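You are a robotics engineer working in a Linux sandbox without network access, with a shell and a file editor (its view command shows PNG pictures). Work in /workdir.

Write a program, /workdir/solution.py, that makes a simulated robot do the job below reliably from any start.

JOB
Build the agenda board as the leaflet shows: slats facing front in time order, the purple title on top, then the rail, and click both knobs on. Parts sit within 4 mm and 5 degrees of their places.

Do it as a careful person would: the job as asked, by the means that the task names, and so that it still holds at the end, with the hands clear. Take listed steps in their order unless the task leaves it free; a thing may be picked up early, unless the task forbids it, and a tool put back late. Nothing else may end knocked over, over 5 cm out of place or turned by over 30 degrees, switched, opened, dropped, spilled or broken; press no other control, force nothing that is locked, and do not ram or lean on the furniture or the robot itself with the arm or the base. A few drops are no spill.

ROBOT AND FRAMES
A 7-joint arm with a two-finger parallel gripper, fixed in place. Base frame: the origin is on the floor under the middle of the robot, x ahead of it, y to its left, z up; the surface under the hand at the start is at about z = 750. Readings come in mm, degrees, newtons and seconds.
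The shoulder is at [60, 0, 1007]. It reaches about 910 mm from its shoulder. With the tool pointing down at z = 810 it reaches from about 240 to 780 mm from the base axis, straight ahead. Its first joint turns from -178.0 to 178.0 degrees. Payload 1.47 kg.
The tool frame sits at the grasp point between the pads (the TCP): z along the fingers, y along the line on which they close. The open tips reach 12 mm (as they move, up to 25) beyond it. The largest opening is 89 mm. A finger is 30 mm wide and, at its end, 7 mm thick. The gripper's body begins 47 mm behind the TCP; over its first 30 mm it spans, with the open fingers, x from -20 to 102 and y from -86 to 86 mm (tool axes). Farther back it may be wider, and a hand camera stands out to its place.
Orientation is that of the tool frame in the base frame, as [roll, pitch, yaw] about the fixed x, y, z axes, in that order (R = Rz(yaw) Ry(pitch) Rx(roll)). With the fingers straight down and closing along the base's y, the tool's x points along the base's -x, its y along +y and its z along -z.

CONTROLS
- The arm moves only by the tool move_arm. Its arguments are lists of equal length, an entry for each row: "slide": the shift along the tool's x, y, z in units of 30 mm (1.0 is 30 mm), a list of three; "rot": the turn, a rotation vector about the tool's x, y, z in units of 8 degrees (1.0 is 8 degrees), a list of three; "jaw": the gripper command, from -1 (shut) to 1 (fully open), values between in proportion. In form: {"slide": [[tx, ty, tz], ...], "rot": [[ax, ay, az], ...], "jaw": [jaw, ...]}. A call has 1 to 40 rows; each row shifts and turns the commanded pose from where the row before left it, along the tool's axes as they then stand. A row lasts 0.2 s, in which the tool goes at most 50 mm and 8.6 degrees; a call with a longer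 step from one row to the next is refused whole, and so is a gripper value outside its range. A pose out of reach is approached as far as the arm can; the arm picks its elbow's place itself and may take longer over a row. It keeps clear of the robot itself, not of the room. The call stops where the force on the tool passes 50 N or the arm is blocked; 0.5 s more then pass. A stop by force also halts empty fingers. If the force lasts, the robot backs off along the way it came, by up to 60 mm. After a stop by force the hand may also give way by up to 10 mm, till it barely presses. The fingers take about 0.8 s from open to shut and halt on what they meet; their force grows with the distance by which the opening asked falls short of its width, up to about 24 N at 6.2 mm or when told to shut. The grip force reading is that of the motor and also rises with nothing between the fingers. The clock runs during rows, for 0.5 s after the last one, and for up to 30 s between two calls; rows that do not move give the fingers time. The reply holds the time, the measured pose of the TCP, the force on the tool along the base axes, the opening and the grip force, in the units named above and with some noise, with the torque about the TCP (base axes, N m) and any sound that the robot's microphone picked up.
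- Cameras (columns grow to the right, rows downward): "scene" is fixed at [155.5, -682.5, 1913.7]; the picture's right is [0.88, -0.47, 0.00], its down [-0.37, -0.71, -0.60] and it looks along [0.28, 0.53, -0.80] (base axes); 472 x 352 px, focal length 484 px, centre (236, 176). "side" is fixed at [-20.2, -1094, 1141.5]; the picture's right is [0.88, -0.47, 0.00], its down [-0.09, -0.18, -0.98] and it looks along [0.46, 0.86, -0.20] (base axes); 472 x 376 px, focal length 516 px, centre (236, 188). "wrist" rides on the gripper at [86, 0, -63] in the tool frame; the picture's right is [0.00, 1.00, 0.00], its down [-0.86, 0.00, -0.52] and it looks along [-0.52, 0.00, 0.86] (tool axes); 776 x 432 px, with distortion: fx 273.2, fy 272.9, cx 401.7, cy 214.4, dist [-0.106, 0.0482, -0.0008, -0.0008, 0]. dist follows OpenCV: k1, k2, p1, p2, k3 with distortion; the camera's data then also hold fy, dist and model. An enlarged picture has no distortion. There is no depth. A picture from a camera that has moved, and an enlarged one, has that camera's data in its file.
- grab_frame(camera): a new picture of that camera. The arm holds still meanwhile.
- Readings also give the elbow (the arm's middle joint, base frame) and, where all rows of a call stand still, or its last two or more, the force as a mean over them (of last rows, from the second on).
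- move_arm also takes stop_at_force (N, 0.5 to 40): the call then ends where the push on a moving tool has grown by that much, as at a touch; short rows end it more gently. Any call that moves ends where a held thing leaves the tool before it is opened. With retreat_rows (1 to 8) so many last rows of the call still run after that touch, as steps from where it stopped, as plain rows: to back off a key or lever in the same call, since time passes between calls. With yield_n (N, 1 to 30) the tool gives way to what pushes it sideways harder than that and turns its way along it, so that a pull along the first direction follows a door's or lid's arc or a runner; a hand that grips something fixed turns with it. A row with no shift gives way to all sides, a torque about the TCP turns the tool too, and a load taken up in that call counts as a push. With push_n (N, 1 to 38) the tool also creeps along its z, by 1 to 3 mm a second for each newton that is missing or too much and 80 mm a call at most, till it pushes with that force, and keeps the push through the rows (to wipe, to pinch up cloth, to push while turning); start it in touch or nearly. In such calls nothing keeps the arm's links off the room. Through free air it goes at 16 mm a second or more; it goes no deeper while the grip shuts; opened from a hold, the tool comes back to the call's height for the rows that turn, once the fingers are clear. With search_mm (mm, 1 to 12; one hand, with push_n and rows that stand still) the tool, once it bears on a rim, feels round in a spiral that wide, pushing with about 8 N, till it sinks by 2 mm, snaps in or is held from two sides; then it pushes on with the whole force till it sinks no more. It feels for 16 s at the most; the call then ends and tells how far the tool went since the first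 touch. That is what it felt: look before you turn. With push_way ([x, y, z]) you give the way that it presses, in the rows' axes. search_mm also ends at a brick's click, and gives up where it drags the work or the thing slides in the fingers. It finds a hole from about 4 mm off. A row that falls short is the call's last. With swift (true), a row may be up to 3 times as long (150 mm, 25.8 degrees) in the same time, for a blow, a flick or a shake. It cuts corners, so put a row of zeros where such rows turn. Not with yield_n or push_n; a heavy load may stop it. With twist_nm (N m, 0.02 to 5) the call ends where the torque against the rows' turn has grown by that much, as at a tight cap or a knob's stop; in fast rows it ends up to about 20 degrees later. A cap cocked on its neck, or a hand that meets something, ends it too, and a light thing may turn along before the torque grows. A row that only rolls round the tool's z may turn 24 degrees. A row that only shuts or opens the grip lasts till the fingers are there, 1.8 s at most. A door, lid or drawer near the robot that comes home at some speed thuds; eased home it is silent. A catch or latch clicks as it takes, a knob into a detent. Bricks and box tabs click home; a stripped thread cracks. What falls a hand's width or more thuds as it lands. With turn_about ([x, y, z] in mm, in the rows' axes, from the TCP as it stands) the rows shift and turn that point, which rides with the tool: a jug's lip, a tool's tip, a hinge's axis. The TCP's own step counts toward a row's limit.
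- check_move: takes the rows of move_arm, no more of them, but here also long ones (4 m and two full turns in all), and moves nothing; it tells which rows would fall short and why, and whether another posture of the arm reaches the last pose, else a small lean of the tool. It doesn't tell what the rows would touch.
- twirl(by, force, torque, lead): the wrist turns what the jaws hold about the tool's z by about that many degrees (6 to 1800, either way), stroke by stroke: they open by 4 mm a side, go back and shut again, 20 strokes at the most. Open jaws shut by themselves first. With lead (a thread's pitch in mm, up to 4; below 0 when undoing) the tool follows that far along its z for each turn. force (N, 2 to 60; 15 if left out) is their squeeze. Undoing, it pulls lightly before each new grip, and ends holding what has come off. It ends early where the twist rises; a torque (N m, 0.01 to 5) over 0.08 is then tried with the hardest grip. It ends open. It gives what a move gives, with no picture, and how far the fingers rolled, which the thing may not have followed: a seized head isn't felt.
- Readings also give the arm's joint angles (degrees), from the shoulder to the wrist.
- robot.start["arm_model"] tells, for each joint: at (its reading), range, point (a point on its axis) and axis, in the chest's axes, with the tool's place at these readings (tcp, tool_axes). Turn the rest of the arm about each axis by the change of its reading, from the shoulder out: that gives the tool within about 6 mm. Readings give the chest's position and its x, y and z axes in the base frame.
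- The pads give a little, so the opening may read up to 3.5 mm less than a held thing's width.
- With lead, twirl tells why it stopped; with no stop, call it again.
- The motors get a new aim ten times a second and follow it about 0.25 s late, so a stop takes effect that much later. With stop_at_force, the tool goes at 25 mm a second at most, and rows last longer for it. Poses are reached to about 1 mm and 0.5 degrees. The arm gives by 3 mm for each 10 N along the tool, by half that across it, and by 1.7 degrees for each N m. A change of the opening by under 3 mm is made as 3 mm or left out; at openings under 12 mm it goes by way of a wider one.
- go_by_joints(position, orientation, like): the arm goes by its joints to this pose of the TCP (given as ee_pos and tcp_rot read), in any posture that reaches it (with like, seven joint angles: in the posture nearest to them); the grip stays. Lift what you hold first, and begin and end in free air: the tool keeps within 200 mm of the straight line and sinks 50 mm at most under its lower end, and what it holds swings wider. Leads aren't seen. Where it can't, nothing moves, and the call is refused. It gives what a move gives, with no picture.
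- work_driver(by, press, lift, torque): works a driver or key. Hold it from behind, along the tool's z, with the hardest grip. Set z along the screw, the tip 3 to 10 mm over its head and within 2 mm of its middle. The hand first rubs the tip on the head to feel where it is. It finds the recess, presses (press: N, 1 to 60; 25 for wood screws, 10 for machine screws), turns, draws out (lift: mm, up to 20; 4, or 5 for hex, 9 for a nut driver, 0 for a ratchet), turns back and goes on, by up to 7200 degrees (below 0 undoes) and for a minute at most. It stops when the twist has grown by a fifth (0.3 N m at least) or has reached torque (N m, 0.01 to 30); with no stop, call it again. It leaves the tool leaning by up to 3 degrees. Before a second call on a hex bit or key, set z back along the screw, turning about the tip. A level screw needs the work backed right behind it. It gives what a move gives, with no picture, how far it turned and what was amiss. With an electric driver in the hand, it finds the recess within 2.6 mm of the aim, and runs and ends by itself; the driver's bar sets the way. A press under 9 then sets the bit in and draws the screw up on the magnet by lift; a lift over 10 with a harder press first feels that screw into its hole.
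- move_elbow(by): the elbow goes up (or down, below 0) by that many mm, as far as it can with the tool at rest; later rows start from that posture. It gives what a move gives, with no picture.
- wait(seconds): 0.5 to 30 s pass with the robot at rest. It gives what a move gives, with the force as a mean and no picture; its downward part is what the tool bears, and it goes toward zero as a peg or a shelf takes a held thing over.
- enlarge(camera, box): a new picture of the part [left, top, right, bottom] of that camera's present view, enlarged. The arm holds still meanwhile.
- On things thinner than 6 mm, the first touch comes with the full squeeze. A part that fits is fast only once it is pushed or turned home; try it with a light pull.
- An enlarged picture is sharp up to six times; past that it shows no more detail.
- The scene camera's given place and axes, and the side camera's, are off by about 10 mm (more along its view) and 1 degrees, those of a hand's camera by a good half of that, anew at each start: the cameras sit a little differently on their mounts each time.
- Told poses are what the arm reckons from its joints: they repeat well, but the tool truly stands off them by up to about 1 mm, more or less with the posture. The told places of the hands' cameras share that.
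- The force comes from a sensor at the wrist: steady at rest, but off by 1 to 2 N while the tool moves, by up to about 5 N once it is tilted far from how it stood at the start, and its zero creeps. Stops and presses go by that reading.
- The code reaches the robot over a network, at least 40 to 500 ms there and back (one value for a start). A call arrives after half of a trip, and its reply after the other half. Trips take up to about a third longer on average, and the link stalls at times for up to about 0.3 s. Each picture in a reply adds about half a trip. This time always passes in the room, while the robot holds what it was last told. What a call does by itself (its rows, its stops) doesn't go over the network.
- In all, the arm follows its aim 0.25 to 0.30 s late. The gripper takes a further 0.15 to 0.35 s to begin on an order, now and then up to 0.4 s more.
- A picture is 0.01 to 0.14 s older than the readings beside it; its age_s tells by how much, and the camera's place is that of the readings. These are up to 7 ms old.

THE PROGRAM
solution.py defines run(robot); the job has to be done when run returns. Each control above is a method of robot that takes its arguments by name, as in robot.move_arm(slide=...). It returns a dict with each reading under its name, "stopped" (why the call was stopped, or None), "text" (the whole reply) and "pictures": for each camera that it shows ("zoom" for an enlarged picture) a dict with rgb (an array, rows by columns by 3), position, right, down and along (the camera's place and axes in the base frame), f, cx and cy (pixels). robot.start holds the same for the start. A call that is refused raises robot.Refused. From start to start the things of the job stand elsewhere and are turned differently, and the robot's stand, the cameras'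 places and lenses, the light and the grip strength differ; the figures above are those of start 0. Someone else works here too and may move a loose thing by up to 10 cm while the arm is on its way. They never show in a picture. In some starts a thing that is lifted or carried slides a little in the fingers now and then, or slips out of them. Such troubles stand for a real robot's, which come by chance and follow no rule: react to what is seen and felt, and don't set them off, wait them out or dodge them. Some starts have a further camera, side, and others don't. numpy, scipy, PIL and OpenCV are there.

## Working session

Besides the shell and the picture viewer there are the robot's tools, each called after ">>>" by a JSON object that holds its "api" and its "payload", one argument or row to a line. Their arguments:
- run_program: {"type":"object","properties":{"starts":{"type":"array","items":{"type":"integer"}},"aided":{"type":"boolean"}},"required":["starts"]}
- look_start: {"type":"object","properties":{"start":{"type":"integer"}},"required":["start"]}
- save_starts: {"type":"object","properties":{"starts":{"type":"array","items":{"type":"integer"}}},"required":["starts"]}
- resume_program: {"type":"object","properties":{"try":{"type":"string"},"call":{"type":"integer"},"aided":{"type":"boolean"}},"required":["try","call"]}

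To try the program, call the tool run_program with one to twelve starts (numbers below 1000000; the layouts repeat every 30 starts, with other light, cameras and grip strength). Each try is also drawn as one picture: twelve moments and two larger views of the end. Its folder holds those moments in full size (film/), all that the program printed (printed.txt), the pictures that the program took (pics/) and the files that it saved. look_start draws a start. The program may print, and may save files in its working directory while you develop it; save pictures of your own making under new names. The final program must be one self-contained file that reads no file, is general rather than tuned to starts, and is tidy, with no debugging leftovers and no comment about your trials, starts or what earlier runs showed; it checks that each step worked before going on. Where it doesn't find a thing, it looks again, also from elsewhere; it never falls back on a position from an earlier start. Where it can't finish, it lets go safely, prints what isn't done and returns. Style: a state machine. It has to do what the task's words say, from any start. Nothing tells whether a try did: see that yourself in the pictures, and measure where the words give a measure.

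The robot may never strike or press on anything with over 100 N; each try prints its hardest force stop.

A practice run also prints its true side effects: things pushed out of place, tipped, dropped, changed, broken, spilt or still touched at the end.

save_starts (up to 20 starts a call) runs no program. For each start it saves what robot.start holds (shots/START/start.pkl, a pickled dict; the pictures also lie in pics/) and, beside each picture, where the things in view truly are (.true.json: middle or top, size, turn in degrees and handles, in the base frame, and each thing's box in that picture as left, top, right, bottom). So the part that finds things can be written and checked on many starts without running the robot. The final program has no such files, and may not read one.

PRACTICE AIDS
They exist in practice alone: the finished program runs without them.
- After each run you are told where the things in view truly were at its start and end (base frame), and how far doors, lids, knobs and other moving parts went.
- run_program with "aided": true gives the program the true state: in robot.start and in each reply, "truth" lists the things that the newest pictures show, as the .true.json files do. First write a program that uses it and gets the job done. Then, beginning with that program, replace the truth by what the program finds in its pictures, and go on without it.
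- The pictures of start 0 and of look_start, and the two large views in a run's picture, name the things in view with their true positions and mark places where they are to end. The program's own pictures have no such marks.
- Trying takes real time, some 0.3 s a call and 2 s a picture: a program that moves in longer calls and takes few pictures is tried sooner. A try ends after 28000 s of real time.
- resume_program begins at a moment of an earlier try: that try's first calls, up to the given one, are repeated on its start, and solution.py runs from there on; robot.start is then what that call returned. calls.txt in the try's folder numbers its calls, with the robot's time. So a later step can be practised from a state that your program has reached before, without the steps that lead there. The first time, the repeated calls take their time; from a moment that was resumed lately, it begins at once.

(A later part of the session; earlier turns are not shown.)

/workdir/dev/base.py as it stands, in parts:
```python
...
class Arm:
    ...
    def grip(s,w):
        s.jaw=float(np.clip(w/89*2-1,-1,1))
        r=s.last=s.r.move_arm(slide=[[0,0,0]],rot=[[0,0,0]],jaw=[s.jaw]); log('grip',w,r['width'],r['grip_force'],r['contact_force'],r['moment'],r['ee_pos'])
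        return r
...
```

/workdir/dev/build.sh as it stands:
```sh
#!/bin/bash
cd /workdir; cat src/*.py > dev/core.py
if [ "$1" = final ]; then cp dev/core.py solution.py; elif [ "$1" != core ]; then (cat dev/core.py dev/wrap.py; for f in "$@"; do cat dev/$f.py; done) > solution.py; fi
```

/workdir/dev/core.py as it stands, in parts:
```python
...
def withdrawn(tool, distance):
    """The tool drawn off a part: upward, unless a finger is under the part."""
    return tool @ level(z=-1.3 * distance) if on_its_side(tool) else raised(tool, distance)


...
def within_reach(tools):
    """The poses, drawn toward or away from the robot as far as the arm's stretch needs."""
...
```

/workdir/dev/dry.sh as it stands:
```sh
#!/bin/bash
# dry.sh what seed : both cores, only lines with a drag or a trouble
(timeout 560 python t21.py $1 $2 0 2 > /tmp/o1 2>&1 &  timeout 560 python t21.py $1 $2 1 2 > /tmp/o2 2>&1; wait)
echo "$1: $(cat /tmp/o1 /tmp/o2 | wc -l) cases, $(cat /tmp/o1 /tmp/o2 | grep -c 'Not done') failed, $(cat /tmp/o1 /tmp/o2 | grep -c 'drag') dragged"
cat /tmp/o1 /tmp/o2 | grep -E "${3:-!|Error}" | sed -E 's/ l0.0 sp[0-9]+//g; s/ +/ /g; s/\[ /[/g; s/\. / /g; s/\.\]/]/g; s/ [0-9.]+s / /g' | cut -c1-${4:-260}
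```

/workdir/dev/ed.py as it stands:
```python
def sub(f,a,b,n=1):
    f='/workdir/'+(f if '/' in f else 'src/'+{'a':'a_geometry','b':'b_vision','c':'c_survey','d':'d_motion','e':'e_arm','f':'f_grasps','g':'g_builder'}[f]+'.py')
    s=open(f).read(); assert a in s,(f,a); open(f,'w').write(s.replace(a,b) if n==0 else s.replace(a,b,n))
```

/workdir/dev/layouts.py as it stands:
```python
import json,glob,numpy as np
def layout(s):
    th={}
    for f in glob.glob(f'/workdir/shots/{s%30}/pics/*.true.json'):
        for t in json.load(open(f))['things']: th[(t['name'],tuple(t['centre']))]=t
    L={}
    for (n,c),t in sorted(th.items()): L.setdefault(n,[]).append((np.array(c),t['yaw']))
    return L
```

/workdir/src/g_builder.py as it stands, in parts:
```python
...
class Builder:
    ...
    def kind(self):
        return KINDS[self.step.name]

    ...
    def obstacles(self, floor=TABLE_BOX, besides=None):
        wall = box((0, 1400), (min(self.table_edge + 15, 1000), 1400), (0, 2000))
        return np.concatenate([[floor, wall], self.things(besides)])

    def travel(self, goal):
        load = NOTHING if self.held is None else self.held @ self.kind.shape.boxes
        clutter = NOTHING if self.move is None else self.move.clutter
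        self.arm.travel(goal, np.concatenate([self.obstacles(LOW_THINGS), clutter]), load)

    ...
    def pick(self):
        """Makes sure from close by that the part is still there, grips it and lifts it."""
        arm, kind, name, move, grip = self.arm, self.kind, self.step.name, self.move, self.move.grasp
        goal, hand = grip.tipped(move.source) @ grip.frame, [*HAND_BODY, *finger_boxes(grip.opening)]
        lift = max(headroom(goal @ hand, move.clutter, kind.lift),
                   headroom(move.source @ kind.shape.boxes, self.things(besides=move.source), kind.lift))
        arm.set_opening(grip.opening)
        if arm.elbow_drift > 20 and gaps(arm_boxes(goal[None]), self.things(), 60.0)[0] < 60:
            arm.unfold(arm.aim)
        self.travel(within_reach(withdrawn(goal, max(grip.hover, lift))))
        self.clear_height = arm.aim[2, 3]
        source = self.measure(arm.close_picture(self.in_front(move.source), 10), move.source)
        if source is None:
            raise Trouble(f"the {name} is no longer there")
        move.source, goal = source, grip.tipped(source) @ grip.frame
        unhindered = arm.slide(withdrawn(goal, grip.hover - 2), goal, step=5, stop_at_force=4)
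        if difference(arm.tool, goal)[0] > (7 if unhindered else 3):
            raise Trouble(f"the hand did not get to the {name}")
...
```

```bash
cd /workdir/dev; python - <<'E'
from ed import sub
sub('g','''    def travel(self, goal):
''','''    def travel(self, goal, avoid=NOTHING):
''')
sub('g','np.concatenate([self.obstacles(LOW_THINGS), clutter]), load)','np.concatenate([self.obstacles(LOW_THINGS), clutter, avoid]), load)')
sub('g','self.travel(within_reach(withdrawn(goal, max(grip.hover, lift))))','self.travel(within_reach(withdrawn(goal, max(grip.hover, lift))), move.source @ kind.shape.boxes)')
E
python sm.py 025_start7 'DROPPED 1' 9 any; python sm.py 025_start4 'DROPPED 1' 9 any;  cd ../runs; grep -v 'print\|route\|contrast' 025_start7/log.txt | grep -B9 -E 'TROUBLE PICK.*(teal|yellow)' | grep -E '^!!|truth (yel|teal)|grasp|sup|move.* [34] ' | cut -c1-170
```

```text
 DROPPED 1 surv find L045=0.97@574,273,753 t92 pick !the fingers missed the teal!
 find L059=1.00@575,263,752 t90 drag find L071=1.00@602,284,751 t89 pick !the hand did not get to the teal!
 find L093=1.00@602,284,752 t89 pick gaug set_ gaug find L127=0.99@614,156,956 t90 pick gaug carr inse rele chec
 find L138=0.98@504,425,756 t0 pick gaug carr inse rele chec find L144=0.96@607,426,756 t0 pick gaug DROPPED 2
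 surv find L169=0.95@611,61,752 t90 pick !the hand did not get to the yellow!
 find L180=0.91@613,85,752 t90 pick gaug set_ gaug find L206=0.93@618,181,957 t90 pick gaug carr inse rele chec
 find L228=0.98@470,426,756 t0 pick gaug carr inse rele chec find L234=0.98@641,425,755 t0 pick gaug DROPPED 3
 surv find L263=1.00@554,50,752 t92 pick gaug set_ gaug find L279=1.00@614,157,957 t90 pick !the red is no longer there!
 find L359=0.42@610,-384,756 t14 !the red was not found! surv
 DROPPED 1 surv find L053=0.98@536,13,752 t91 pick gaug set_ gaug
 find L063=0.89@586,155,956 t88 pick gaug carr inse rele chec
 find L086=0.97@426,368,756 t0 pick gaug carr inse rele chec find L092=0.96@527,361,756 t0 pick gaug DROPPED 2
 surv find L100=1.00@613,109,749 t45 pick gaug set_ gaug find L130=0.87@585,154,957 t90 pick gaug carr inse rele chec
 find L153=0.98@391,370,756 t0 pick gaug carr inse rele chec find L159=0.97@561,359,756 t0 pick gaug DROPPED 3
 surv find L181=1.00@451,52,752 t88 pick gaug set_ gaug find L199=0.90@585,155,957 t90 pick gaug carr inse rele chec
 find L222=0.97@459,366,756 t0 pick gaug carr inse rele chec find L228=0.96@482,182,757 t0 pick gaug DROPPED 4
 surv find L233=0.96@482,182,757 t0 drag find L247=0.95@483,182,757 t0 pick gaug carr inse rele chec fini
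  L050_SLAT sup 0.95 d [ 0.16  0.08 -0.28] r [ 0.01 -0.02 -0.1 ] at [576.06 249.25 753.69] r[-101.88   -0.03    6.67] 0.0s
   #123 294.1 move16 4 [573.9, 267.2, 782.0] [-167.8, -14.7, -176.6] F[0.2, 0.3, 1.4] w31.4 j[22, 49, 11, 74, -13, 76, -149] e[293, 106, 1159]  stopped in row 16: the for
   #124 295.6 move7 3 [573.8, 267.3, 782.0] [-167.8, -14.8, -176.6] F[-0.2, 0.1, 1.4] w31.4 j[22, 49, 11, 74, -13, 76, -149] e[293, 106, 1158]  stopped in row 3: the forc
     truth teal slat (575.0, 253.0, 752.0) 1.0 90
!! TROUBLE PICK the fingers missed the teal
  grasp [  0.  -26.5  12. ] r[-90.   0.   0.] lean 0.0 direct False
  L089_SLAT sup 0.95 d [-0.02  0.35 -0.07] r [ 0.    0.01 -0.03] at [602.02 284.45 751.47] r[-89.33  -0.     1.6 ] 0.0s
   #151 372.6 move10 4 [602.9, 296.0, 796.5] [-179.2, -0.1, 1.5] F[0.2, 0.6, 1.2] w36.0 j[31, 40, -4, 90, 4, 50, 24] e[255, 115, 1200]  stopped in row 8: the force on the
     truth yellow slat (606.0, 427.0, 768.0) -90.0 0
!! TROUBLE PICK the hand did not get to the teal
  grasp [45.  26.5 12. ] r[90.  0.  0.] lean 0.0 direct False
  L179_SLAT sup 1.00 d [-0.24 -0.1   0.18] r [-0.    0.   -0.02] at [612.19  84.72 751.86] r[89.8  -0.09 -2.89] 0.0s
   #265 660.5 move14 4 [657.4, 70.6, 810.8] [179.7, -0.2, -2.9] F[-0.4, 1.0, 1.3] w36.0 j[5, 35, 2, 94, -2, 50, 11] e[271, 20, 1216]  stopped in row 9: the force on the t
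!! TROUBLE PICK the hand did not get to the yellow
```

```bash
cd /workdir/dev; ./build.sh core; timeout 300 python t11.py 0 2 8 17 18 20 | cut -c1-160; for k in rail knob_c; do timeout 250 ./dry.sh $k 101 | grep -c 'Not done'; done; ./build.sh; rm -rf ../tmp/src_027; cp -r ../src ../tmp/src_027
```

```text
0 3s orange(t20 o8 l12 sp52) 
2 4s teal*(t8 o0 l0 sp54) @[ 420. -320.  750.]z1 0.5s 
8 10s teal*(t30 o0 l0 sp51) @[ 540. -360.  750.]z1 0.6s yellow*(t20 o8 l0 sp80) @[ 540. -360.  750.]z1 0.5s red*(t20 o8 l0 sp53) @[ 540. -360.  750.]z1 0.7s 
17 3s teal(t20 o8 l16 sp1) red(t20 o8 l12 sp18) 
18 6s teal*(t8 o0 l4 sp17) @[ 620. -360.  750.]z1 0.7s yellow(t20 o8 l8 sp7) red*(t8 o0 l0 sp29) @[ 620. -360.  750.]z1 0.8s 
20 6s teal*(t20 o8 l0 sp40) @[380.  40. 750.]z1 0.9s yellow(t20 o8 l8 sp15) red*(t20 o8 l0 sp68) @[380.  40. 750.]z1 1.2s 
0
0
```

>>> {"api": "run_program", "payload": {
  "starts": [104,108,110,68,100,114,115,116,117,118,119,120]
}}

```text
start 104: the program ran to its end; ended at 583 s after 321 calls; force stops 0; side effects: none; picture: runs/027_start104/film.png
truly, at the start (base frame, mm): agenda plinth middle [507.0, 232.0, 768.0], turned 61.0 degrees; grooved post middle [720.0, 11.0, 864.0], turned -84.0 degrees; grooved post middle [726.0, -49.0, 864.0], turned 96.0 degrees; blue slat middle [492.0, 528.0, 768.0], turned -88.0 degrees; teal slat middle [594.0, 532.0, 768.0], turned -88.0 degrees; green slat middle [424.0, 525.0, 768.0], turned -88.0 degrees; yellow slat middle [526.0, 529.0, 768.0], turned -88.0 degrees; orange slat middle [390.0, 523.0, 768.0], turned -88.0 degrees; red slat middle [560.0, 531.0, 768.0], turned -88.0 degrees; purple slat middle [458.0, 526.0, 768.0], turned -88.0 degrees; top rail middle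 [559.0, -107.0, 768.0], turned -93.0 degrees; black knob middle [695.0, -120.0, 763.0], turned -66.0 degrees; black knob middle [691.0, -213.0, 763.0], turned 100.0 degrees; slat rack middle [492.0, 528.0, 757.0], turned -88.0 degrees
truly, at the end (base frame, mm): agenda plinth middle [507.0, 232.0, 768.0], turned 61.0 degrees; grooved post middle [456.0, 140.0, 866.0], turned 61.0 degrees; grooved post middle [558.0, 325.0, 866.0], turned -119.0 degrees; blue slat middle [507.0, 233.0, 798.0], turned 61.0 degrees; teal slat middle [508.0, 233.0, 822.0], turned 61.0 degrees; green slat middle [507.0, 232.0, 846.0], turned 61.0 degrees; yellow slat middle [507.0, 232.0, 870.0], turned 61.0 degrees; orange slat middle [507.0, 233.0, 894.0], turned 61.0 degrees; red slat middle [507.0, 233.0, 918.0], turned 61.0 degrees; purple slat middle [507.0, 233.0, 942.0], turned 61.0 degrees; top rail middle [506.0, 232.0, 959.0], turned 61.0 degrees; black knob middle [454.0, 136.0, 976.0], turned -66.0 degrees; black knob middle [560.0, 329.0, 976.0], turned -140.0 degrees; rail rest middle [559.0, -107.0, 757.0], turned -93.0 degrees; post block middle [723.0, -19.0, 768.0], turned -84.0 degrees
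The agenda board is built.

start 108: the program ran to its end; ended at 715 s after 339 calls; force stops 0; side effects: none; picture: runs/027_start108/film.png
truly, at the start (base frame, mm): agenda plinth middle [616.0, 261.0, 768.0], turned -12.0 degrees; grooved post middle [749.0, 10.0, 864.0], turned -85.0 degrees; grooved post middle [755.0, -50.0, 864.0], turned 95.0 degrees; blue slat middle [500.0, 484.0, 768.0], turned -84.0 degrees; teal slat middle [601.0, 494.0, 768.0], turned -84.0 degrees; green slat middle [432.0, 478.0, 768.0], turned -84.0 degrees; yellow slat middle [533.0, 488.0, 768.0], turned -84.0 degrees; orange slat middle [398.0, 474.0, 768.0], turned -84.0 degrees; red slat middle [567.0, 491.0, 768.0], turned -84.0 degrees; purple slat middle [466.0, 481.0, 768.0], turned -84.0 degrees; top rail middle [483.0, -17.0, 768.0], turned -74.0 degrees; black knob middle [580.0, -8.0, 763.0], turned 122.0 degrees; black knob middle [543.0, -195.0, 763.0], turned 124.0 degrees
truly, at the end (base frame, mm): agenda plinth middle [616.0, 261.0, 768.0], turned -12.0 degrees; grooved post middle [512.0, 282.0, 866.0], turned -12.0 degrees; grooved post middle [720.0, 239.0, 866.0], turned 168.0 degrees; blue slat middle [617.0, 261.0, 798.0], turned -12.0 degrees; teal slat middle [616.0, 261.0, 822.0], turned -12.0 degrees; green slat middle [617.0, 261.0, 846.0], turned -12.0 degrees; yellow slat middle [617.0, 261.0, 870.0], turned -12.0 degrees; orange slat middle [617.0, 260.0, 894.0], turned -12.0 degrees; red slat middle [617.0, 260.0, 918.0], turned -12.0 degrees; purple slat middle [616.0, 261.0, 942.0], turned -12.0 degrees; top rail middle [615.0, 261.0, 959.0], turned -12.0 degrees; black knob middle [724.0, 238.0, 976.0],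 turned 124.0 degrees; black knob middle [508.0, 283.0, 976.0], turned 127.0 degrees; rail rest middle [483.0, -17.0, 757.0], turned -74.0 degrees; slat rack middle [501.0, 485.0, 757.0], turned -84.0 degrees; post block middle [752.0, -20.0, 768.0], turned -85.0 degrees
The agenda board is built.

start 110: the program ran to its end; ended at 689 s after 386 calls; force stops 0; side effects: none; picture: runs/027_start110/film.png
truly, at the start (base frame, mm): agenda plinth middle [619.0, 56.0, 768.0], turned 1.0 degrees; grooved post middle [691.0, -66.0, 864.0], turned -87.0 degrees; grooved post middle [695.0, -126.0, 864.0], turned 93.0 degrees; blue slat middle [642.0, 276.0, 768.0], turned -109.0 degrees; teal slat middle [738.0, 242.0, 768.0], turned -109.0 degrees; green slat middle [578.0, 298.0, 768.0], turned -109.0 degrees; yellow slat middle [674.0, 264.0, 768.0], turned -109.0 degrees; orange slat middle [545.0, 309.0, 768.0], turned -109.0 degrees; red slat middle [706.0, 253.0, 768.0], turned -109.0 degrees; purple slat middle [610.0, 287.0, 768.0], turned -109.0 degrees; top rail middle [545.0, -191.0, 768.0], turned -96.0 degrees; black knob middle [765.0, -96.0, 763.0], turned 53.0 degrees; black knob middle [732.0, -248.0, 763.0], turned 62.0 degrees; rail rest middle [545.0, -191.0, 757.0], turned -96.0 degrees
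truly, at the end (base frame, mm): agenda plinth middle [619.0, 56.0, 768.0], turned 1.0 degrees; grooved post middle [513.0, 55.0, 866.0], turned 1.0 degrees; grooved post middle [725.0, 57.0, 866.0], turned -179.0 degrees; blue slat middle [619.0, 56.0, 798.0], turned 1.0 degrees; teal slat middle [619.0, 56.0, 822.0], turned 1.0 degrees; green slat middle [619.0, 56.0, 846.0], turned 1.0 degrees; yellow slat middle [619.0, 56.0, 870.0], turned 1.0 degrees; orange slat middle [619.0, 56.0, 894.0], turned 1.0 degrees; red slat middle [619.0, 56.0, 918.0], turned 1.0 degrees; purple slat middle [619.0, 56.0, 942.0], turned 1.0 degrees; top rail middle [618.0, 57.0, 959.0], turned 1.0 degrees; black knob middle [729.0, 57.0, 976.0], turned 54.0 degrees; black knob middle [509.0, 55.0, 976.0], turned 103.0 degrees; rail rest middle [545.0, -191.0, 757.0], turned -96.0 degrees; post block middle [693.0, -96.0, 768.0], turned -87.0 degrees
SET_DOWN: the arm was stopped on its way
PICK: the knob is no longer there
FIND: the knob was not found
The agenda board is built.

start 68: the program ran to its end; ended at 656 s after 353 calls; force stops 0; side effects: none; picture: runs/027_start68/film.png
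truly, at the start (base frame, mm): agenda plinth middle [520.0, 138.0, 768.0], turned 17.0 degrees; grooved post middle [660.0, -36.0, 864.0], turned -74.0 degrees; grooved post middle [676.0, -94.0, 864.0], turned 106.0 degrees; blue slat middle [538.0, 456.0, 768.0], turned -92.0 degrees; teal slat middle [640.0, 452.0, 768.0], turned -92.0 degrees; green slat middle [470.0, 458.0, 768.0], turned -92.0 degrees; yellow slat middle [572.0, 454.0, 768.0], turned -92.0 degrees; orange slat middle [436.0, 459.0, 768.0], turned -92.0 degrees; red slat middle [606.0, 453.0, 768.0], turned -92.0 degrees; purple slat middle [504.0, 457.0, 768.0], turned -92.0 degrees; top rail middle [504.0, -146.0, 768.0], turned -105.0 degrees; black knob middle [629.0, -161.0, 763.0], turned 114.0 degrees; black knob middle [685.0, -230.0, 763.0], turned -168.0 degrees; rail rest middle [504.0, -146.0, 757.0], turned -105.0 degrees; post block middle [668.0, -65.0, 768.0], turned -74.0 degrees
truly, at the end (base frame, mm): agenda plinth middle [520.0, 138.0, 768.0], turned 17.0 degrees; grooved post middle [419.0, 106.0, 866.0], turned 17.0 degrees; grooved post middle [621.0, 170.0, 866.0], turned -162.0 degrees; blue slat middle [520.0, 138.0, 798.0], turned 17.0 degrees; teal slat middle [520.0, 138.0, 822.0], turned 17.0 degrees; green slat middle [521.0, 138.0, 846.0], turned 17.0 degrees; yellow slat middle [521.0, 138.0, 870.0], turned 18.0 degrees; orange slat middle [521.0, 138.0, 894.0], turned 18.0 degrees; red slat middle [521.0, 138.0, 918.0], turned 18.0 degrees; purple slat middle [521.0, 138.0, 942.0], turned 18.0 degrees; top rail middle [519.0, 138.0, 959.0], turned 17.0 degrees; black knob middle [415.0, 105.0, 976.0], turned 116.0 degrees; black knob middle [625.0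, 171.0, 976.0], turned -120.0 degrees; rail rest middle [504.0, -146.0, 757.0], turned -105.0 degrees; post block middle [668.0, -65.0, 768.0], turned -74.0 degrees
The agenda board is built.

start 100: the program ran to its end; ended at 739 s after 402 calls; force stops 0; side effects: none; picture: runs/027_start100/film.png
truly, at the start (base frame, mm): agenda plinth middle [567.0, 172.0, 768.0], turned 3.0 degrees; grooved post middle [778.0, -57.0, 864.0], turned -114.0 degrees; grooved post middle [753.0, -112.0, 864.0], turned 66.0 degrees; blue slat middle [571.0, 355.0, 768.0], turned -91.0 degrees; teal slat middle [673.0, 353.0, 768.0], turned -91.0 degrees; green slat middle [503.0, 356.0, 768.0], turned -91.0 degrees; yellow slat middle [605.0, 354.0, 768.0], turned -91.0 degrees; orange slat middle [469.0, 356.0, 768.0], turned -91.0 degrees; red slat middle [639.0, 354.0, 768.0], turned -91.0 degrees; purple slat middle [537.0, 355.0, 768.0], turned -91.0 degrees; top rail middle [559.0, -197.0, 768.0], turned -86.0 degrees; black knob middle [725.0, -220.0, 763.0], turned 114.0 degrees; black knob middle [642.0, -304.0, 763.0], turned 113.0 degrees; rail rest middle [559.0, -197.0, 757.0], turned -86.0 degrees; red plug middle [598.0, -385.0, 756.0], turned -90.0 degrees; grey plug middle [598.0, -475.0, 756.0], turned -90.0 degrees
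truly, at the end (base frame, mm): agenda plinth middle [567.0, 172.0, 768.0], turned 3.0 degrees; grooved post middle [461.0, 167.0, 866.0], turned 3.0 degrees; grooved post middle [673.0, 176.0, 866.0], turned -177.0 degrees; blue slat middle [566.0, 172.0, 798.0], turned 2.0 degrees; teal slat middle [568.0, 172.0, 822.0], turned 3.0 degrees; green slat middle [567.0, 172.0, 846.0], turned 3.0 degrees; yellow slat middle [567.0, 172.0, 870.0], turned 3.0 degrees; orange slat middle [567.0, 172.0, 894.0], turned 2.0 degrees; red slat middle [567.0, 172.0, 918.0], turned 3.0 degrees; purple slat middle [567.0, 172.0, 942.0], turned 2.0 degrees; top rail middle [566.0, 171.0, 959.0], turned 2.0 degrees; black knob middle [677.0, 177.0, 976.0], turned 117.0 degrees; black knob middle [457.0, 167.0, 976.0], turned 135.0 degrees; rail rest middle [559.0, -197.0, 757.0], turned -86.0 degrees; slat rack middle [572.0, 355.0, 757.0], turned -91.0 degrees
GAUGE: the orange slipped out
PICK: the knob is no longer there
FIND: the knob was not found
The agenda board is built.

start 114: the program ran to its end; ended at 628 s after 314 calls; force stops 0; side effects: none; picture: runs/027_start114/film.png
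truly, at the start (base frame, mm): agenda plinth middle [443.0, 36.0, 768.0], turned -108.0 degrees; grooved post middle [621.0, -41.0, 864.0], turned -61.0 degrees; grooved post middle [651.0, -94.0, 864.0], turned 119.0 degrees; blue slat middle [482.0, 328.0, 768.0], turned -94.0 degrees; teal slat middle [584.0, 321.0, 768.0], turned -94.0 degrees; green slat middle [414.0, 333.0, 768.0], turned -94.0 degrees; yellow slat middle [516.0, 326.0, 768.0], turned -94.0 degrees; orange slat middle [380.0, 336.0, 768.0], turned -94.0 degrees; red slat middle [550.0, 323.0, 768.0], turned -94.0 degrees; purple slat middle [448.0, 331.0, 768.0], turned -94.0 degrees; top rail middle [477.0, -298.0, 768.0], turned -77.0 degrees; black knob middle [610.0, -276.0, 763.0], turned 85.0 degrees; black knob middle [615.0, -326.0, 763.0], turned 119.0 degrees; rail rest middle [477.0, -298.0, 757.0], turned -77.0 degrees; post block middle [636.0, -68.0, 768.0], turned -61.0 degrees
truly, at the end (base frame, mm): agenda plinth middle [443.0, 36.0, 768.0], turned -108.0 degrees; grooved post middle [410.0, -65.0, 866.0], turned 72.0 degrees; grooved post middle [474.0, 137.0, 866.0], turned -108.0 degrees; blue slat middle [442.0, 36.0, 798.0], turned -108.0 degrees; teal slat middle [443.0, 35.0, 822.0], turned -108.0 degrees; green slat middle [443.0, 36.0, 846.0], turned -108.0 degrees; yellow slat middle [443.0, 36.0, 870.0], turned -108.0 degrees; orange slat middle [443.0, 36.0, 894.0], turned -107.0 degrees; red slat middle [443.0, 36.0, 918.0], turned -107.0 degrees; purple slat middle [443.0, 36.0, 942.0], turned -107.0 degrees; top rail middle [443.0, 36.0, 959.0], turned 72.0 degrees; black knob middle [409.0, -69.0, 976.0], turned -172.0 degrees; black knob middle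 [475.0, 141.0, 976.0], turned 117.0 degrees; post block middle [636.0, -68.0, 768.0], turned -61.0 degrees; rail rest middle [477.0, -298.0, 757.0], turned -77.0 degrees
The agenda board is built.

start 115: the program ran to its end; ended at 625 s after 345 calls; force stops 0; side effects: none; picture: runs/027_start115/film.png
truly, at the start (base frame, mm): agenda plinth middle [475.0, 178.0, 768.0], turned 152.0 degrees; grooved post middle [674.0, -88.0, 864.0], turned -122.0 degrees; grooved post middle [642.0, -138.0, 864.0], turned 58.0 degrees; blue slat middle [592.0, 418.0, 768.0], turned -87.0 degrees; teal slat middle [694.0, 423.0, 768.0], turned -87.0 degrees; green slat middle [524.0, 414.0, 768.0], turned -87.0 degrees; yellow slat middle [626.0, 419.0, 768.0], turned -87.0 degrees; orange slat middle [490.0, 413.0, 768.0], turned -87.0 degrees; red slat middle [660.0, 421.0, 768.0], turned -87.0 degrees; purple slat middle [558.0, 416.0, 768.0], turned -87.0 degrees; top rail middle [489.0, -109.0, 768.0], turned -106.0 degrees; black knob middle [565.0, -161.0, 763.0], turned -90.0 degrees; black knob middle [605.0, -207.0, 763.0], turned 89.0 degrees; slat rack middle [592.0, 418.0, 757.0], turned -87.0 degrees
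truly, at the end (base frame, mm): agenda plinth middle [475.0, 178.0, 768.0], turned 152.0 degrees; grooved post middle [569.0, 128.0, 866.0], turned 152.0 degrees; grooved post middle [382.0, 228.0, 866.0], turned -28.0 degrees; blue slat middle [476.0, 178.0, 798.0], turned 152.0 degrees; teal slat middle [476.0, 178.0, 822.0], turned 152.0 degrees; green slat middle [476.0, 178.0, 846.0], turned 152.0 degrees; yellow slat middle [475.0, 179.0, 870.0], turned 152.0 degrees; orange slat middle [476.0, 178.0, 894.0], turned 152.0 degrees; red slat middle [476.0, 178.0, 918.0], turned 152.0 degrees; purple slat middle [476.0, 178.0, 942.0], turned 152.0 degrees; top rail middle [475.0, 178.0, 959.0], turned 152.0 degrees; black knob middle [378.0, 230.0, 976.0], turned -117.0 degrees; black knob middle [573.0, 126.0, 976.0], turned 61.0 degrees; slat rack middle [599.0, 418.0, 757.0], turned -87.0 degrees
The agenda board is built.

start 116: the program ran to its end; ended at 595 s after 300 calls; force stops 0; side effects: none; picture: runs/027_start116/film.png
truly, at the start (base frame, mm): agenda plinth middle [566.0, 76.0, 768.0], turned 151.0 degrees; grooved post middle [648.0, -136.0, 864.0], turned -113.0 degrees; grooved post middle [625.0, -191.0, 864.0], turned 67.0 degrees; blue slat middle [562.0, 329.0, 768.0], turned -79.0 degrees; teal slat middle [662.0, 349.0, 768.0], turned -79.0 degrees; green slat middle [495.0, 316.0, 768.0], turned -79.0 degrees; yellow slat middle [595.0, 336.0, 768.0], turned -79.0 degrees; orange slat middle [462.0, 309.0, 768.0], turned -79.0 degrees; red slat middle [629.0, 342.0, 768.0], turned -79.0 degrees; purple slat middle [529.0, 322.0, 768.0], turned -79.0 degrees; top rail middle [419.0, -217.0, 768.0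], turned -73.0 degrees; black knob middle [773.0, -251.0, 763.0], turned 106.0 degrees; black knob middle [561.0, -303.0, 763.0], turned 89.0 degrees; slat rack middle [562.0, 329.0, 757.0], turned -79.0 degrees
truly, at the end (base frame, mm): agenda plinth middle [566.0, 76.0, 768.0], turned 151.0 degrees; grooved post middle [658.0, 24.0, 866.0], turned 151.0 degrees; grooved post middle [473.0, 128.0, 866.0], turned -29.0 degrees; blue slat middle [565.0, 77.0, 798.0], turned 151.0 degrees; teal slat middle [566.0, 76.0, 822.0], turned 151.0 degrees; green slat middle [565.0, 76.0, 846.0], turned 151.0 degrees; yellow slat middle [567.0, 76.0, 870.0], turned 151.0 degrees; orange slat middle [567.0, 76.0, 894.0], turned 151.0 degrees; red slat middle [566.0, 76.0, 918.0], turned 151.0 degrees; purple slat middle [566.0, 76.0, 942.0], turned 151.0 degrees; top rail middle [565.0, 76.0, 959.0], turned -29.0 degrees; black knob middle [662.0, 22.0, 976.0], turned 91.0 degrees; black knob middle [470.0, 130.0, 976.0], turned 89.0 degrees; slat rack middle [562.0, 329.0, 757.0], turned -79.0 degrees
The agenda board is built.

start 117: the program ran to its end; ended at 524 s after 309 calls; force stops 0; side effects: none; picture: runs/027_start117/film.png
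truly, at the start (base frame, mm): agenda plinth middle [555.0, 60.0, 768.0], turned -8.0 degrees; grooved post middle [743.0, -77.0, 864.0], turned -56.0 degrees; grooved post middle [777.0, -127.0, 864.0], turned 124.0 degrees; blue slat middle [544.0, 285.0, 768.0], turned -66.0 degrees; teal slat middle [638.0, 325.0, 768.0], turned -66.0 degrees; green slat middle [482.0, 258.0, 768.0], turned -66.0 degrees; yellow slat middle [576.0, 298.0, 768.0], turned -66.0 degrees; orange slat middle [451.0, 244.0, 768.0], turned -66.0 degrees; red slat middle [607.0, 312.0, 768.0], turned -66.0 degrees; purple slat middle [513.0, 271.0, 768.0], turned -66.0 degrees; top rail middle [404.0, -160.0, 768.0], turned -69.0 degrees; black knob middle [589.0, -232.0, 763.0], turned 115.0 degrees; black knob middle [645.0, -232.0, 763.0], turned -170.0 degrees; slat rack middle [544.0, 285.0, 757.0], turned -66.0 degrees
truly, at the end (base frame, mm): agenda plinth middle [555.0, 60.0, 768.0], turned -8.0 degrees; grooved post middle [450.0, 76.0, 866.0], turned -8.0 degrees; grooved post middle [660.0, 45.0, 866.0], turned 172.0 degrees; blue slat middle [555.0, 61.0, 798.0], turned -8.0 degrees; teal slat middle [556.0, 60.0, 822.0], turned -8.0 degrees; green slat middle [555.0, 61.0, 846.0], turned -8.0 degrees; yellow slat middle [556.0, 60.0, 870.0], turned -8.0 degrees; orange slat middle [556.0, 61.0, 894.0], turned -8.0 degrees; red slat middle [555.0, 60.0, 918.0], turned -8.0 degrees; purple slat middle [555.0, 61.0, 942.0], turned -8.0 degrees; top rail middle [554.0, 60.0, 959.0], turned -8.0 degrees; black knob middle [446.0, 76.0, 976.0], turned 136.0 degrees; black knob middle [664.0, 44.0, 976.0], turned -164.0 degrees; rail rest middle [404.0, -160.0, 757.0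], turned -69.0 degrees; slat rack middle [545.0, 285.0, 757.0], turned -66.0 degrees
The agenda board is built.

start 118: the program ran to its end; ended at 535 s after 310 calls; force stops 0; side effects: none; picture: runs/027_start118/film.png
truly, at the start (base frame, mm): agenda plinth middle [577.0, -17.0, 768.0], turned -169.0 degrees; grooved post middle [798.0, -166.0, 864.0], turned -93.0 degrees; grooved post middle [795.0, -226.0, 864.0], turned 87.0 degrees; blue slat middle [643.0, 214.0, 768.0], turned -78.0 degrees; teal slat middle [742.0, 235.0, 768.0], turned -78.0 degrees; green slat middle [576.0, 200.0, 768.0], turned -78.0 degrees; yellow slat middle [676.0, 221.0, 768.0], turned -78.0 degrees; orange slat middle [543.0, 193.0, 768.0], turned -78.0 degrees; red slat middle [709.0, 228.0, 768.0], turned -78.0 degrees; purple slat middle [609.0, 207.0, 768.0], turned -78.0 degrees; top rail middle [502.0, -345.0, 768.0], turned -71.0 degrees; black knob middle [695.0, -432.0, 763.0], turned 57.0 degrees; black knob middle [621.0, -395.0, 763.0], turned -61.0 degrees; rail rest middle [502.0, -345.0, 757.0], turned -71.0 degrees
truly, at the end (base frame, mm): agenda plinth middle [577.0, -17.0, 768.0], turned -169.0 degrees; grooved post middle [681.0, 3.0, 866.0], turned -169.0 degrees; grooved post middle [473.0, -38.0, 866.0], turned 11.0 degrees; blue slat middle [578.0, -17.0, 798.0], turned -169.0 degrees; teal slat middle [577.0, -17.0, 822.0], turned -169.0 degrees; green slat middle [577.0, -18.0, 846.0], turned -169.0 degrees; yellow slat middle [578.0, -18.0, 870.0], turned -169.0 degrees; orange slat middle [578.0, -17.0, 894.0], turned -169.0 degrees; red slat middle [578.0, -17.0, 918.0], turned -169.0 degrees; purple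 slat middle [578.0, -17.0, 942.0], turned -169.0 degrees; top rail middle [576.0, -17.0, 959.0], turned 11.0 degrees; black knob middle [685.0, 4.0, 976.0], turned 97.0 degrees; black knob middle [469.0, -39.0, 976.0], turned -20.0 degrees; slat rack middle [643.0, 214.0, 757.0], turned -78.0 degrees
The agenda board is built.

start 119: the program ran to its end; ended at 616 s after 357 calls; force stops 0; side effects: none; picture: runs/027_start119/film.png
truly, at the start (base frame, mm): agenda plinth middle [516.0, 20.0, 768.0], turned -93.0 degrees; grooved post middle [695.0, -174.0, 864.0], turned -61.0 degrees; grooved post middle [723.0, -226.0, 864.0], turned 119.0 degrees; blue slat middle [559.0, 344.0, 768.0], turned -78.0 degrees; teal slat middle [658.0, 365.0, 768.0], turned -78.0 degrees; green slat middle [492.0, 330.0, 768.0], turned -78.0 degrees; yellow slat middle [592.0, 351.0, 768.0], turned -78.0 degrees; orange slat middle [459.0, 323.0, 768.0], turned -78.0 degrees; red slat middle [625.0, 358.0, 768.0], turned -78.0 degrees; purple slat middle [525.0, 337.0, 768.0], turned -78.0 degrees; top rail middle [498.0, -273.0, 768.0], turned -98.0 degrees; black knob middle [569.0, -265.0, 763.0], turned 12.0 degrees; black knob middle [571.0, -336.0, 763.0], turned 101.0 degrees; rail rest middle [498.0, -273.0, 757.0], turned -98.0 degrees
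truly, at the end (base frame, mm): agenda plinth middle [516.0, 21.0, 768.0], turned -93.0 degrees; grooved post middle [522.0, 126.0, 866.0], turned -93.0 degrees; grooved post middle [723.0, -226.0, 864.0], turned 119.0 degrees; blue slat middle [559.0, 344.0, 768.0], turned -78.0 degrees; teal slat middle [658.0, 365.0, 768.0], turned -78.0 degrees; green slat middle [492.0, 330.0, 768.0], turned -78.0 degrees; yellow slat middle [592.0, 351.0, 768.0], turned -78.0 degrees; orange slat middle [459.0, 323.0, 768.0], turned -78.0 degrees; red slat middle [625.0, 358.0, 768.0], turned -78.0 degrees; purple slat middle [525.0, 337.0, 768.0], turned -78.0 degrees; top rail middle [498.0, -273.0, 768.0], turned -98.0 degrees; black knob middle [569.0, -265.0, 763.0], turned 12.0 degrees; black knob middle [571.0, -336.0, 763.0], turned 101.0 degrees; slat rack middle [559.0, 344.0, 757.0], turned -78.0 degrees
PICK: the post is no longer there
CHECK: the post doesn't show in its place
CHECK: the post doesn't show in its place
CHECK: the post doesn't show in its place
CHECK: the post doesn't show in its place
CHECK: the post doesn't show in its place
CHECK: the post doesn't show in its place
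CHECK: the post doesn't show in its place
CHECK: the post doesn't show in its place
CHECK: the post doesn't show in its place
CHECK: the post doesn't show in its place
Not done: post, post, blue, teal, green, yellow, orange, red, purple, rail, knob, knob

start 120: the program ran to its end; ended at 641 s after 320 calls; force stops 0; side effects: none; picture: runs/027_start120/film.png
truly, at the start (base frame, mm): agenda plinth middle [499.0, 106.0, 768.0], turned 172.0 degrees; grooved post middle [617.0, -56.0, 864.0], turned -113.0 degrees; grooved post middle [593.0, -112.0, 864.0], turned 67.0 degrees; blue slat middle [540.0, 317.0, 768.0], turned -81.0 degrees; teal slat middle [641.0, 332.0, 768.0], turned -81.0 degrees; green slat middle [473.0, 307.0, 768.0], turned -81.0 degrees; yellow slat middle [574.0, 322.0, 768.0], turned -81.0 degrees; orange slat middle [439.0, 302.0, 768.0], turned -81.0 degrees; red slat middle [607.0, 327.0, 768.0], turned -81.0 degrees; purple slat middle [506.0, 312.0, 768.0], turned -81.0 degrees; top rail middle [523.0, -277.0, 768.0], turned -62.0 degrees; black knob middle [746.0, -294.0, 763.0], turned 177.0 degrees; black knob middle [702.0, -355.0, 763.0], turned -126.0 degrees; slat rack middle [540.0, 317.0, 757.0], turned -81.0 degrees
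truly, at the end (base frame, mm): agenda plinth middle [499.0, 106.0, 768.0], turned 172.0 degrees; grooved post middle [604.0, 92.0, 866.0], turned 172.0 degrees; grooved post middle [393.0, 120.0, 866.0], turned -8.0 degrees; blue slat middle [499.0, 106.0, 798.0], turned 172.0 degrees; teal slat middle [499.0, 106.0, 822.0], turned 172.0 degrees; green slat middle [499.0, 106.0, 846.0], turned 172.0 degrees; yellow slat middle [499.0, 106.0, 870.0], turned 172.0 degrees; orange slat middle [499.0, 106.0, 894.0], turned 172.0 degrees; red slat middle [499.0, 106.0, 918.0], turned 172.0 degrees; purple slat middle [499.0, 106.0, 942.0], turned 172.0 degrees; top rail middle [498.0, 106.0, 959.0], turned -8.0 degrees; black knob middle [608.0, 91.0, 976.0], turned -161.0 degrees; black knob middle [389.0, 120.0, 976.0], turned -104.0 degrees; slat rack middle [542.0, 265.0, 757.0], turned -104.0 degrees
FIND: the red was not found
The agenda board is built.
```

```bash
cd /workdir/runs; grep -v 'contrast\|print' 027_start119/log.txt | awk '/== FIND/,0' | head -64 | cut -c1-190
```

```text
== FIND post call 16 real 79
  route [array([ 450.,   50., 1150.])] 0.1s
   #17 50.0 move13  [449.1, 49.6, 1149.7] [179.9, -20.1, -0.2] F[0.0, -0.2, -0.7] w88.7 j[98, 65, -139, 117, 55, 99, -38] e[61, 252, 1165]  
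   ?? text out of reach, approached as far as the arm can: row 1
   #18 51.0 move0  [449.4, 50.1, 1149.9] [-179.9, -20.0, -0.1] F[0.3, 0.1, -0.2] w88.7 j[107, 58, -138, 118, 48, 92, -33] e[28, 229, 1194]  
   #19 54.5 go_b0  [449.8, 49.7, 1149.9] [180.0, -19.9, -0.2] F[0.1, 0.2, -0.4] w88.7 j[8, -31, 1, 122, -3, 69, 10] e[-45, -14, 1285]  
  route [array([ 627., -181., 1034.])] 0.1s
   #20 56.7 move8  [625.8, -182.2, 1035.3] [-179.8, -34.4, -17.8] F[0.9, 0.0, -0.2] w88.7 j[-2, 1, -16, 119, 1, 26, -1] e[114, -16, 1299]  
   #21 enlarge [333, 58, 467, 210] (436, 776, 3) f755.4
  L005_POST sup 0.78 d [-7.62 11.98  0.24] r [ 0.1   0.07 -6.14] at [ 730.98 -229.89  756.24] r[  0.1    0.08 118.87] 4.4s
  L006_POST sup 0.52 d [-7.68 11.91  0.28] r [ 0.1   0.06 -6.68] at [ 731.06 -229.89  756.28] r[ -0.1   -0.07 -61.68] 4.7s
  route [array([ 590., -138., 1034.])] 0.1s
   #22 59.7 move2  [590.1, -138.3, 1034.1] [-179.9, -34.6, -14.8] F[0.4, -0.1, -0.3] w88.7 j[-1, -8, -14, 129, -4, 24, 3] e[69, -13, 1304]  
   #23 enlarge [332, 60, 469, 211] (436, 776, 3) f761.0
  L007_POST sup 0.79 d [ 7.44 -4.4   0.43] r [ 0.1  -0.14 -4.97] at [ 703.05 -176.15  756.43] r[  0.11  -0.13 -59.96] 4.1s
  L008_POST sup 0.43 d [ 8.26 -4.31 -0.02] r [ 0.08 -0.12 -6.65] at [ 703.55 -176.78  755.98] r[ -0.09   0.12 118.36] 5.1s
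== PLAN post call 23 real 111
  grasp [  0.     0.   188.62] r[180. -20.   0.] lean 0.0 direct True
== PICK post call 23 real 112
   #24 63.2 move1  [590.3, -138.7, 1033.9] [-179.8, -34.5, -14.8] F[0.4, -0.1, -0.3] w33.5 j[-1, -8, -14, 129, -4, 24, 3] e[69, -13, 1304]  
  route [array([ 703., -176., 1010.])] 0.1s
   #25 65.4 move8  [702.5, -175.4, 1009.6] [-180.0, -20.0, -60.2] F[-0.2, -0.1, -0.4] w33.5 j[-1, 29, -13, 77, -10, 62, 52] e[245, -16, 1240]  
   #26 enlarge [333, 194, 462, 312] (436, 776, 3) f991.5
  L009_POST sup 0.55 d [ 0.55 -4.51  0.31] r [ 0.34 -0.12 -5.  ] at [ 700.08 -178.81  756.74] r[  0.45  -0.24 -64.96] 3.8s
!! TROUBLE PICK the post is no longer there
== RECOVER post call 26 real 120
== FIND post call 26 real 120
   #27 67.6 move1  [702.3, -175.3, 1009.6] [-179.9, -20.1, -60.0] F[0.2, -0.2, -0.4] w88.3 j[-1, 28, -13, 78, -10, 62, 52] e[244, -16, 1240]  
  route [array([ 622., -192., 1034.])] 0.1s
   #28 69.6 move7  [621.2, -192.4, 1034.0] [179.8, -34.6, -18.8] F[0.6, 0.2, -0.7] w88.3 j[-9, 1, -10, 120, 0, 25, 0] e[113, -17, 1299]  
   #29 enlarge [332, 58, 467, 210] (436, 776, 3) f755.4
  L010_POST sup 0.81 d [ 0.09 -0.12  0.4 ] r [-0.18  0.04  0.31] at [ 731.37 -229.65  756.64] r[ -0.08   0.11 119.17] 4.8s
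  L011_POST sup 0.55 d [ 0.05 -0.06  0.14] r [-0.18  0.13  0.82] at [ 731.42 -229.86  756.38] r[  0.08  -0.2  -60.31] 5.5s
  route [array([ 592., -146., 1034.])] 0.1s
   #30 72.4 move2  [590.4, -145.0, 1033.6] [179.9, -34.7, -15.4] F[0.3, -0.3, -0.4] w88.3 j[-8, -8, -8, 129, -3, 24, 2] e[72, -9, 1304]  
   #31 enlarge [332, 59, 469, 210] (436, 776, 3) f760.3
  L012_POST sup 0.84 d [0.12 0.15 0.65] r [ 0.09  0.   -0.44] at [ 703.38 -176.09  757.08] r[  0.2   -0.13 -60.4 ] 3.3s
  L013_POST sup 0.46 d [0.11 0.16 0.1 ] r [ 0.13 -0.06 -0.23] at [ 703.5  -176.14  756.54] r[ -0.23   0.19 119.81] 2.5s
== PLAN post call 31 real 143
  grasp [  0.     0.   188.62] r[180. -20.  90.] lean 0.0 direct True
== PICK post call 31 real 143
   #32 75.6 move1  [590.6, -145.4, 1033.5] [179.9, -34.6, -15.4] F[0.3, -0.3, -0.5] w39.7 j[-8, -8, -8, 129, -3, 24, 2] e[72, -9, 1304]  
  route [array([ 703., -176., 1011.])] 0.0s
   #33 77.8 move8  [702.5, -176.5, 1010.4] [179.7, -20.0, 30.0] F[0.3, -0.2, -0.4] w39.7 j[-14, 28, -9, 77, 22, 64, -58] e[238, -51, 1240]  
   #34 enlarge [329, 197, 459, 306] (436, 776, 3) f1074.1
  L014_POST sup 0.85 d [-2.37  0.65  0.07] r [-0.28 -0.1   0.22] at [ 702.41 -174.12  757.15] r[ -0.08  -0.23 -60.18] 1.3s
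   #35 81.6 move14 4 [701.8, -173.3, 945.2] [179.7, -20.0, 29.8] F[0.3, 0.1, -0.3] w39.7 j[-13, 30, -8, 85, 23, 54, -61] e[244, -51, 1236]  
   #36 82.8 move1  [701.8, -173.3, 945.1] [179.8, -20.0, 29.8] F[0.1, 0.2, -0.3] w23.9 j[-13, 30, -8, 85, 23, 54, -61] e[244, -51, 1236]  
   #37 85.0 move8 12 [701.6, -173.6, 983.9] [179.8, -20.0, 29.8] F[-0.2, 0.1, -1.8] w23.9 j[-14, 28, -8, 81, 22, 60, -59] e[238, -51, 1240]  
== GAUGE post call 37 real 152
   #38 enlarge [334, 190, 463, 262] (436, 776, 3) f1627.3
   #39 enlarge [326, 206, 455, 423] (436, 776, 3) f519.8
  L015_POST sup 0.63 d [-0.9   0.97  1.08] r [ 0.08  0.72 -0.06] at [ 703.88 -174.4   794.88] r[  0.64  -0.18 -60.22] 0.5s
  L016_POST sup 0.86 d [-0.1   1.11 13.65] r [ 0.29 -0.23 -0.12] at [ 701.63 -175.14  782.3 ] r[ -0.31   0.02 -60.16] 1.2s
  L017_POST sup 0.66 d [-0.68  0.92  1.56] r [ 0.14  0.42 -0.08] at [ 703.68 -174.49  793.83] r[  0.5   -0.17 -60.2 ] 1.1s
   #40 88.0 move1  [701.0, -173.4, 996.6] [179.8, -19.9, 29.8] F[0.5, 0.3, -2.2] w23.9 j[-14, 28, -8, 79, 22, 61, -59] e[237, -51, 1241]  
== CARRY post call 40 real 159
  route [array([ 653., -124., 1048.]), array([ 483.,  130., 1013.])] 0.0s
   #41 89.4 move3  [652.2, -123.6, 1048.1] [179.8, -20.1, 29.8] F[0.0, 0.1, -1.0] w23.9 j[-10, 14, -8, 92, 18, 62, -54] e[177, -27, 1279]  
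   #42 91.7 move8  [481.9, 130.6, 1012.1] [179.6, -20.4, -1.5] F[0.2, -0.2, -1.8] w23.9 j[2, -21, 16, 136, -2, 45, 21] e[1, 12, 1298]  
== INSERT post call 42 real 162
   #43 enlarge [337, 128, 466, 241] (436, 776, 3) f1038.9
   #44 enlarge [330, 204, 459, 386] (436, 776, 3) f627.3
  L018_POST sup 0.90 d [0.44 0.41 0.36] r [ 0.08 -0.08 -0.16] at [482.9  129.09 810.09] r[  0.02  -0.   -91.36] 1.6s
```

```bash
cd /workdir/runs; grep -E '^== (FIND|SURVEY)|^!!|SLAT sup' 027_start120/log.txt | awk '/== FIND/{print; n=0; next} /^==|^!!/{print;next} n++<1' | cut -c1-170 | sed -n 3,30p; grep -c leant 027*/log.txt; cat 027_start120/printed.txt
```

```text
== FIND post call 42 real 165
== FIND blue call 65 real 206
  L021_SLAT sup 0.98 d [-1.38  1.21 -0.52] r [0.03 0.   1.08] at [540.3  315.89 755.48] r[  0.03   0.   -81.51] 0.5s
== FIND teal call 89 real 255
  L029_SLAT sup 0.72 d [ 0.33  0.93 -0.15] r [ 0.07 -0.01  1.05] at [641.01 330.27 755.85] r[  0.07  -0.01 -81.54] 0.5s
== FIND green call 112 real 300
  L037_SLAT sup 0.97 d [-6.09 -0.48 -0.57] r [ 0.05 -0.    1.08] at [473.34 305.89 755.43] r[  0.05  -0.   -81.52] 0.4s
== FIND yellow call 136 real 342
  L045_SLAT sup 0.90 d [-9.5   2.72 -0.51] r [ 0.14  0.   -1.81] at [574.54 321.03 755.49] r[  0.14   0.   -81.54] 0.4s
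== FIND orange call 159 real 384
  L051_SLAT sup 0.99 d [-14.34  -1.29  -0.32] r [ 0.08 -0.    1.08] at [439.92 300.79 755.68] r[  0.08  -0.   -81.52] 0.5s
== FIND red call 184 real 431
  L057_SLAT sup 0.13 d [-5.78 -3.63  0.  ] r [-0.01  0.   -7.48] at [600.76 325.16 756.  ] r[ -0.01   0.   -90.07] 0.5s
!! TROUBLE FIND the red was not found
== SURVEY red call 191 real 441
== FIND red call 198 real 462
  L060_SLAT sup 0.89 d [-0.46  1.04  0.04] r [-0.04 -0.    0.74] at [602.37 250.19 756.04] r[  -0.04   -0.   -107.64] 0.6s
== FIND purple call 223 real 507
  L066_SLAT sup 0.91 d [-1.66  0.66 -0.27] r [-0.    0.   -0.95] at [507.84 266.57 755.73] r[  -0.     0.  -103.6] 1.7s
== FIND rail call 246 real 547
== FIND knob call 272 real 590
== FIND knob call 294 real 636
027_start100/log.txt:0
027_start104/log.txt:0
027_start108/log.txt:0
027_start110/log.txt:0
027_start114/log.txt:0
027_start115/log.txt:0
027_start116/log.txt:0
027_start117/log.txt:0
027_start118/log.txt:0
027_start119/log.txt:0
027_start120/log.txt:0
027_start68/log.txt:0
FIND: the red was not found
The agenda board is built.
```

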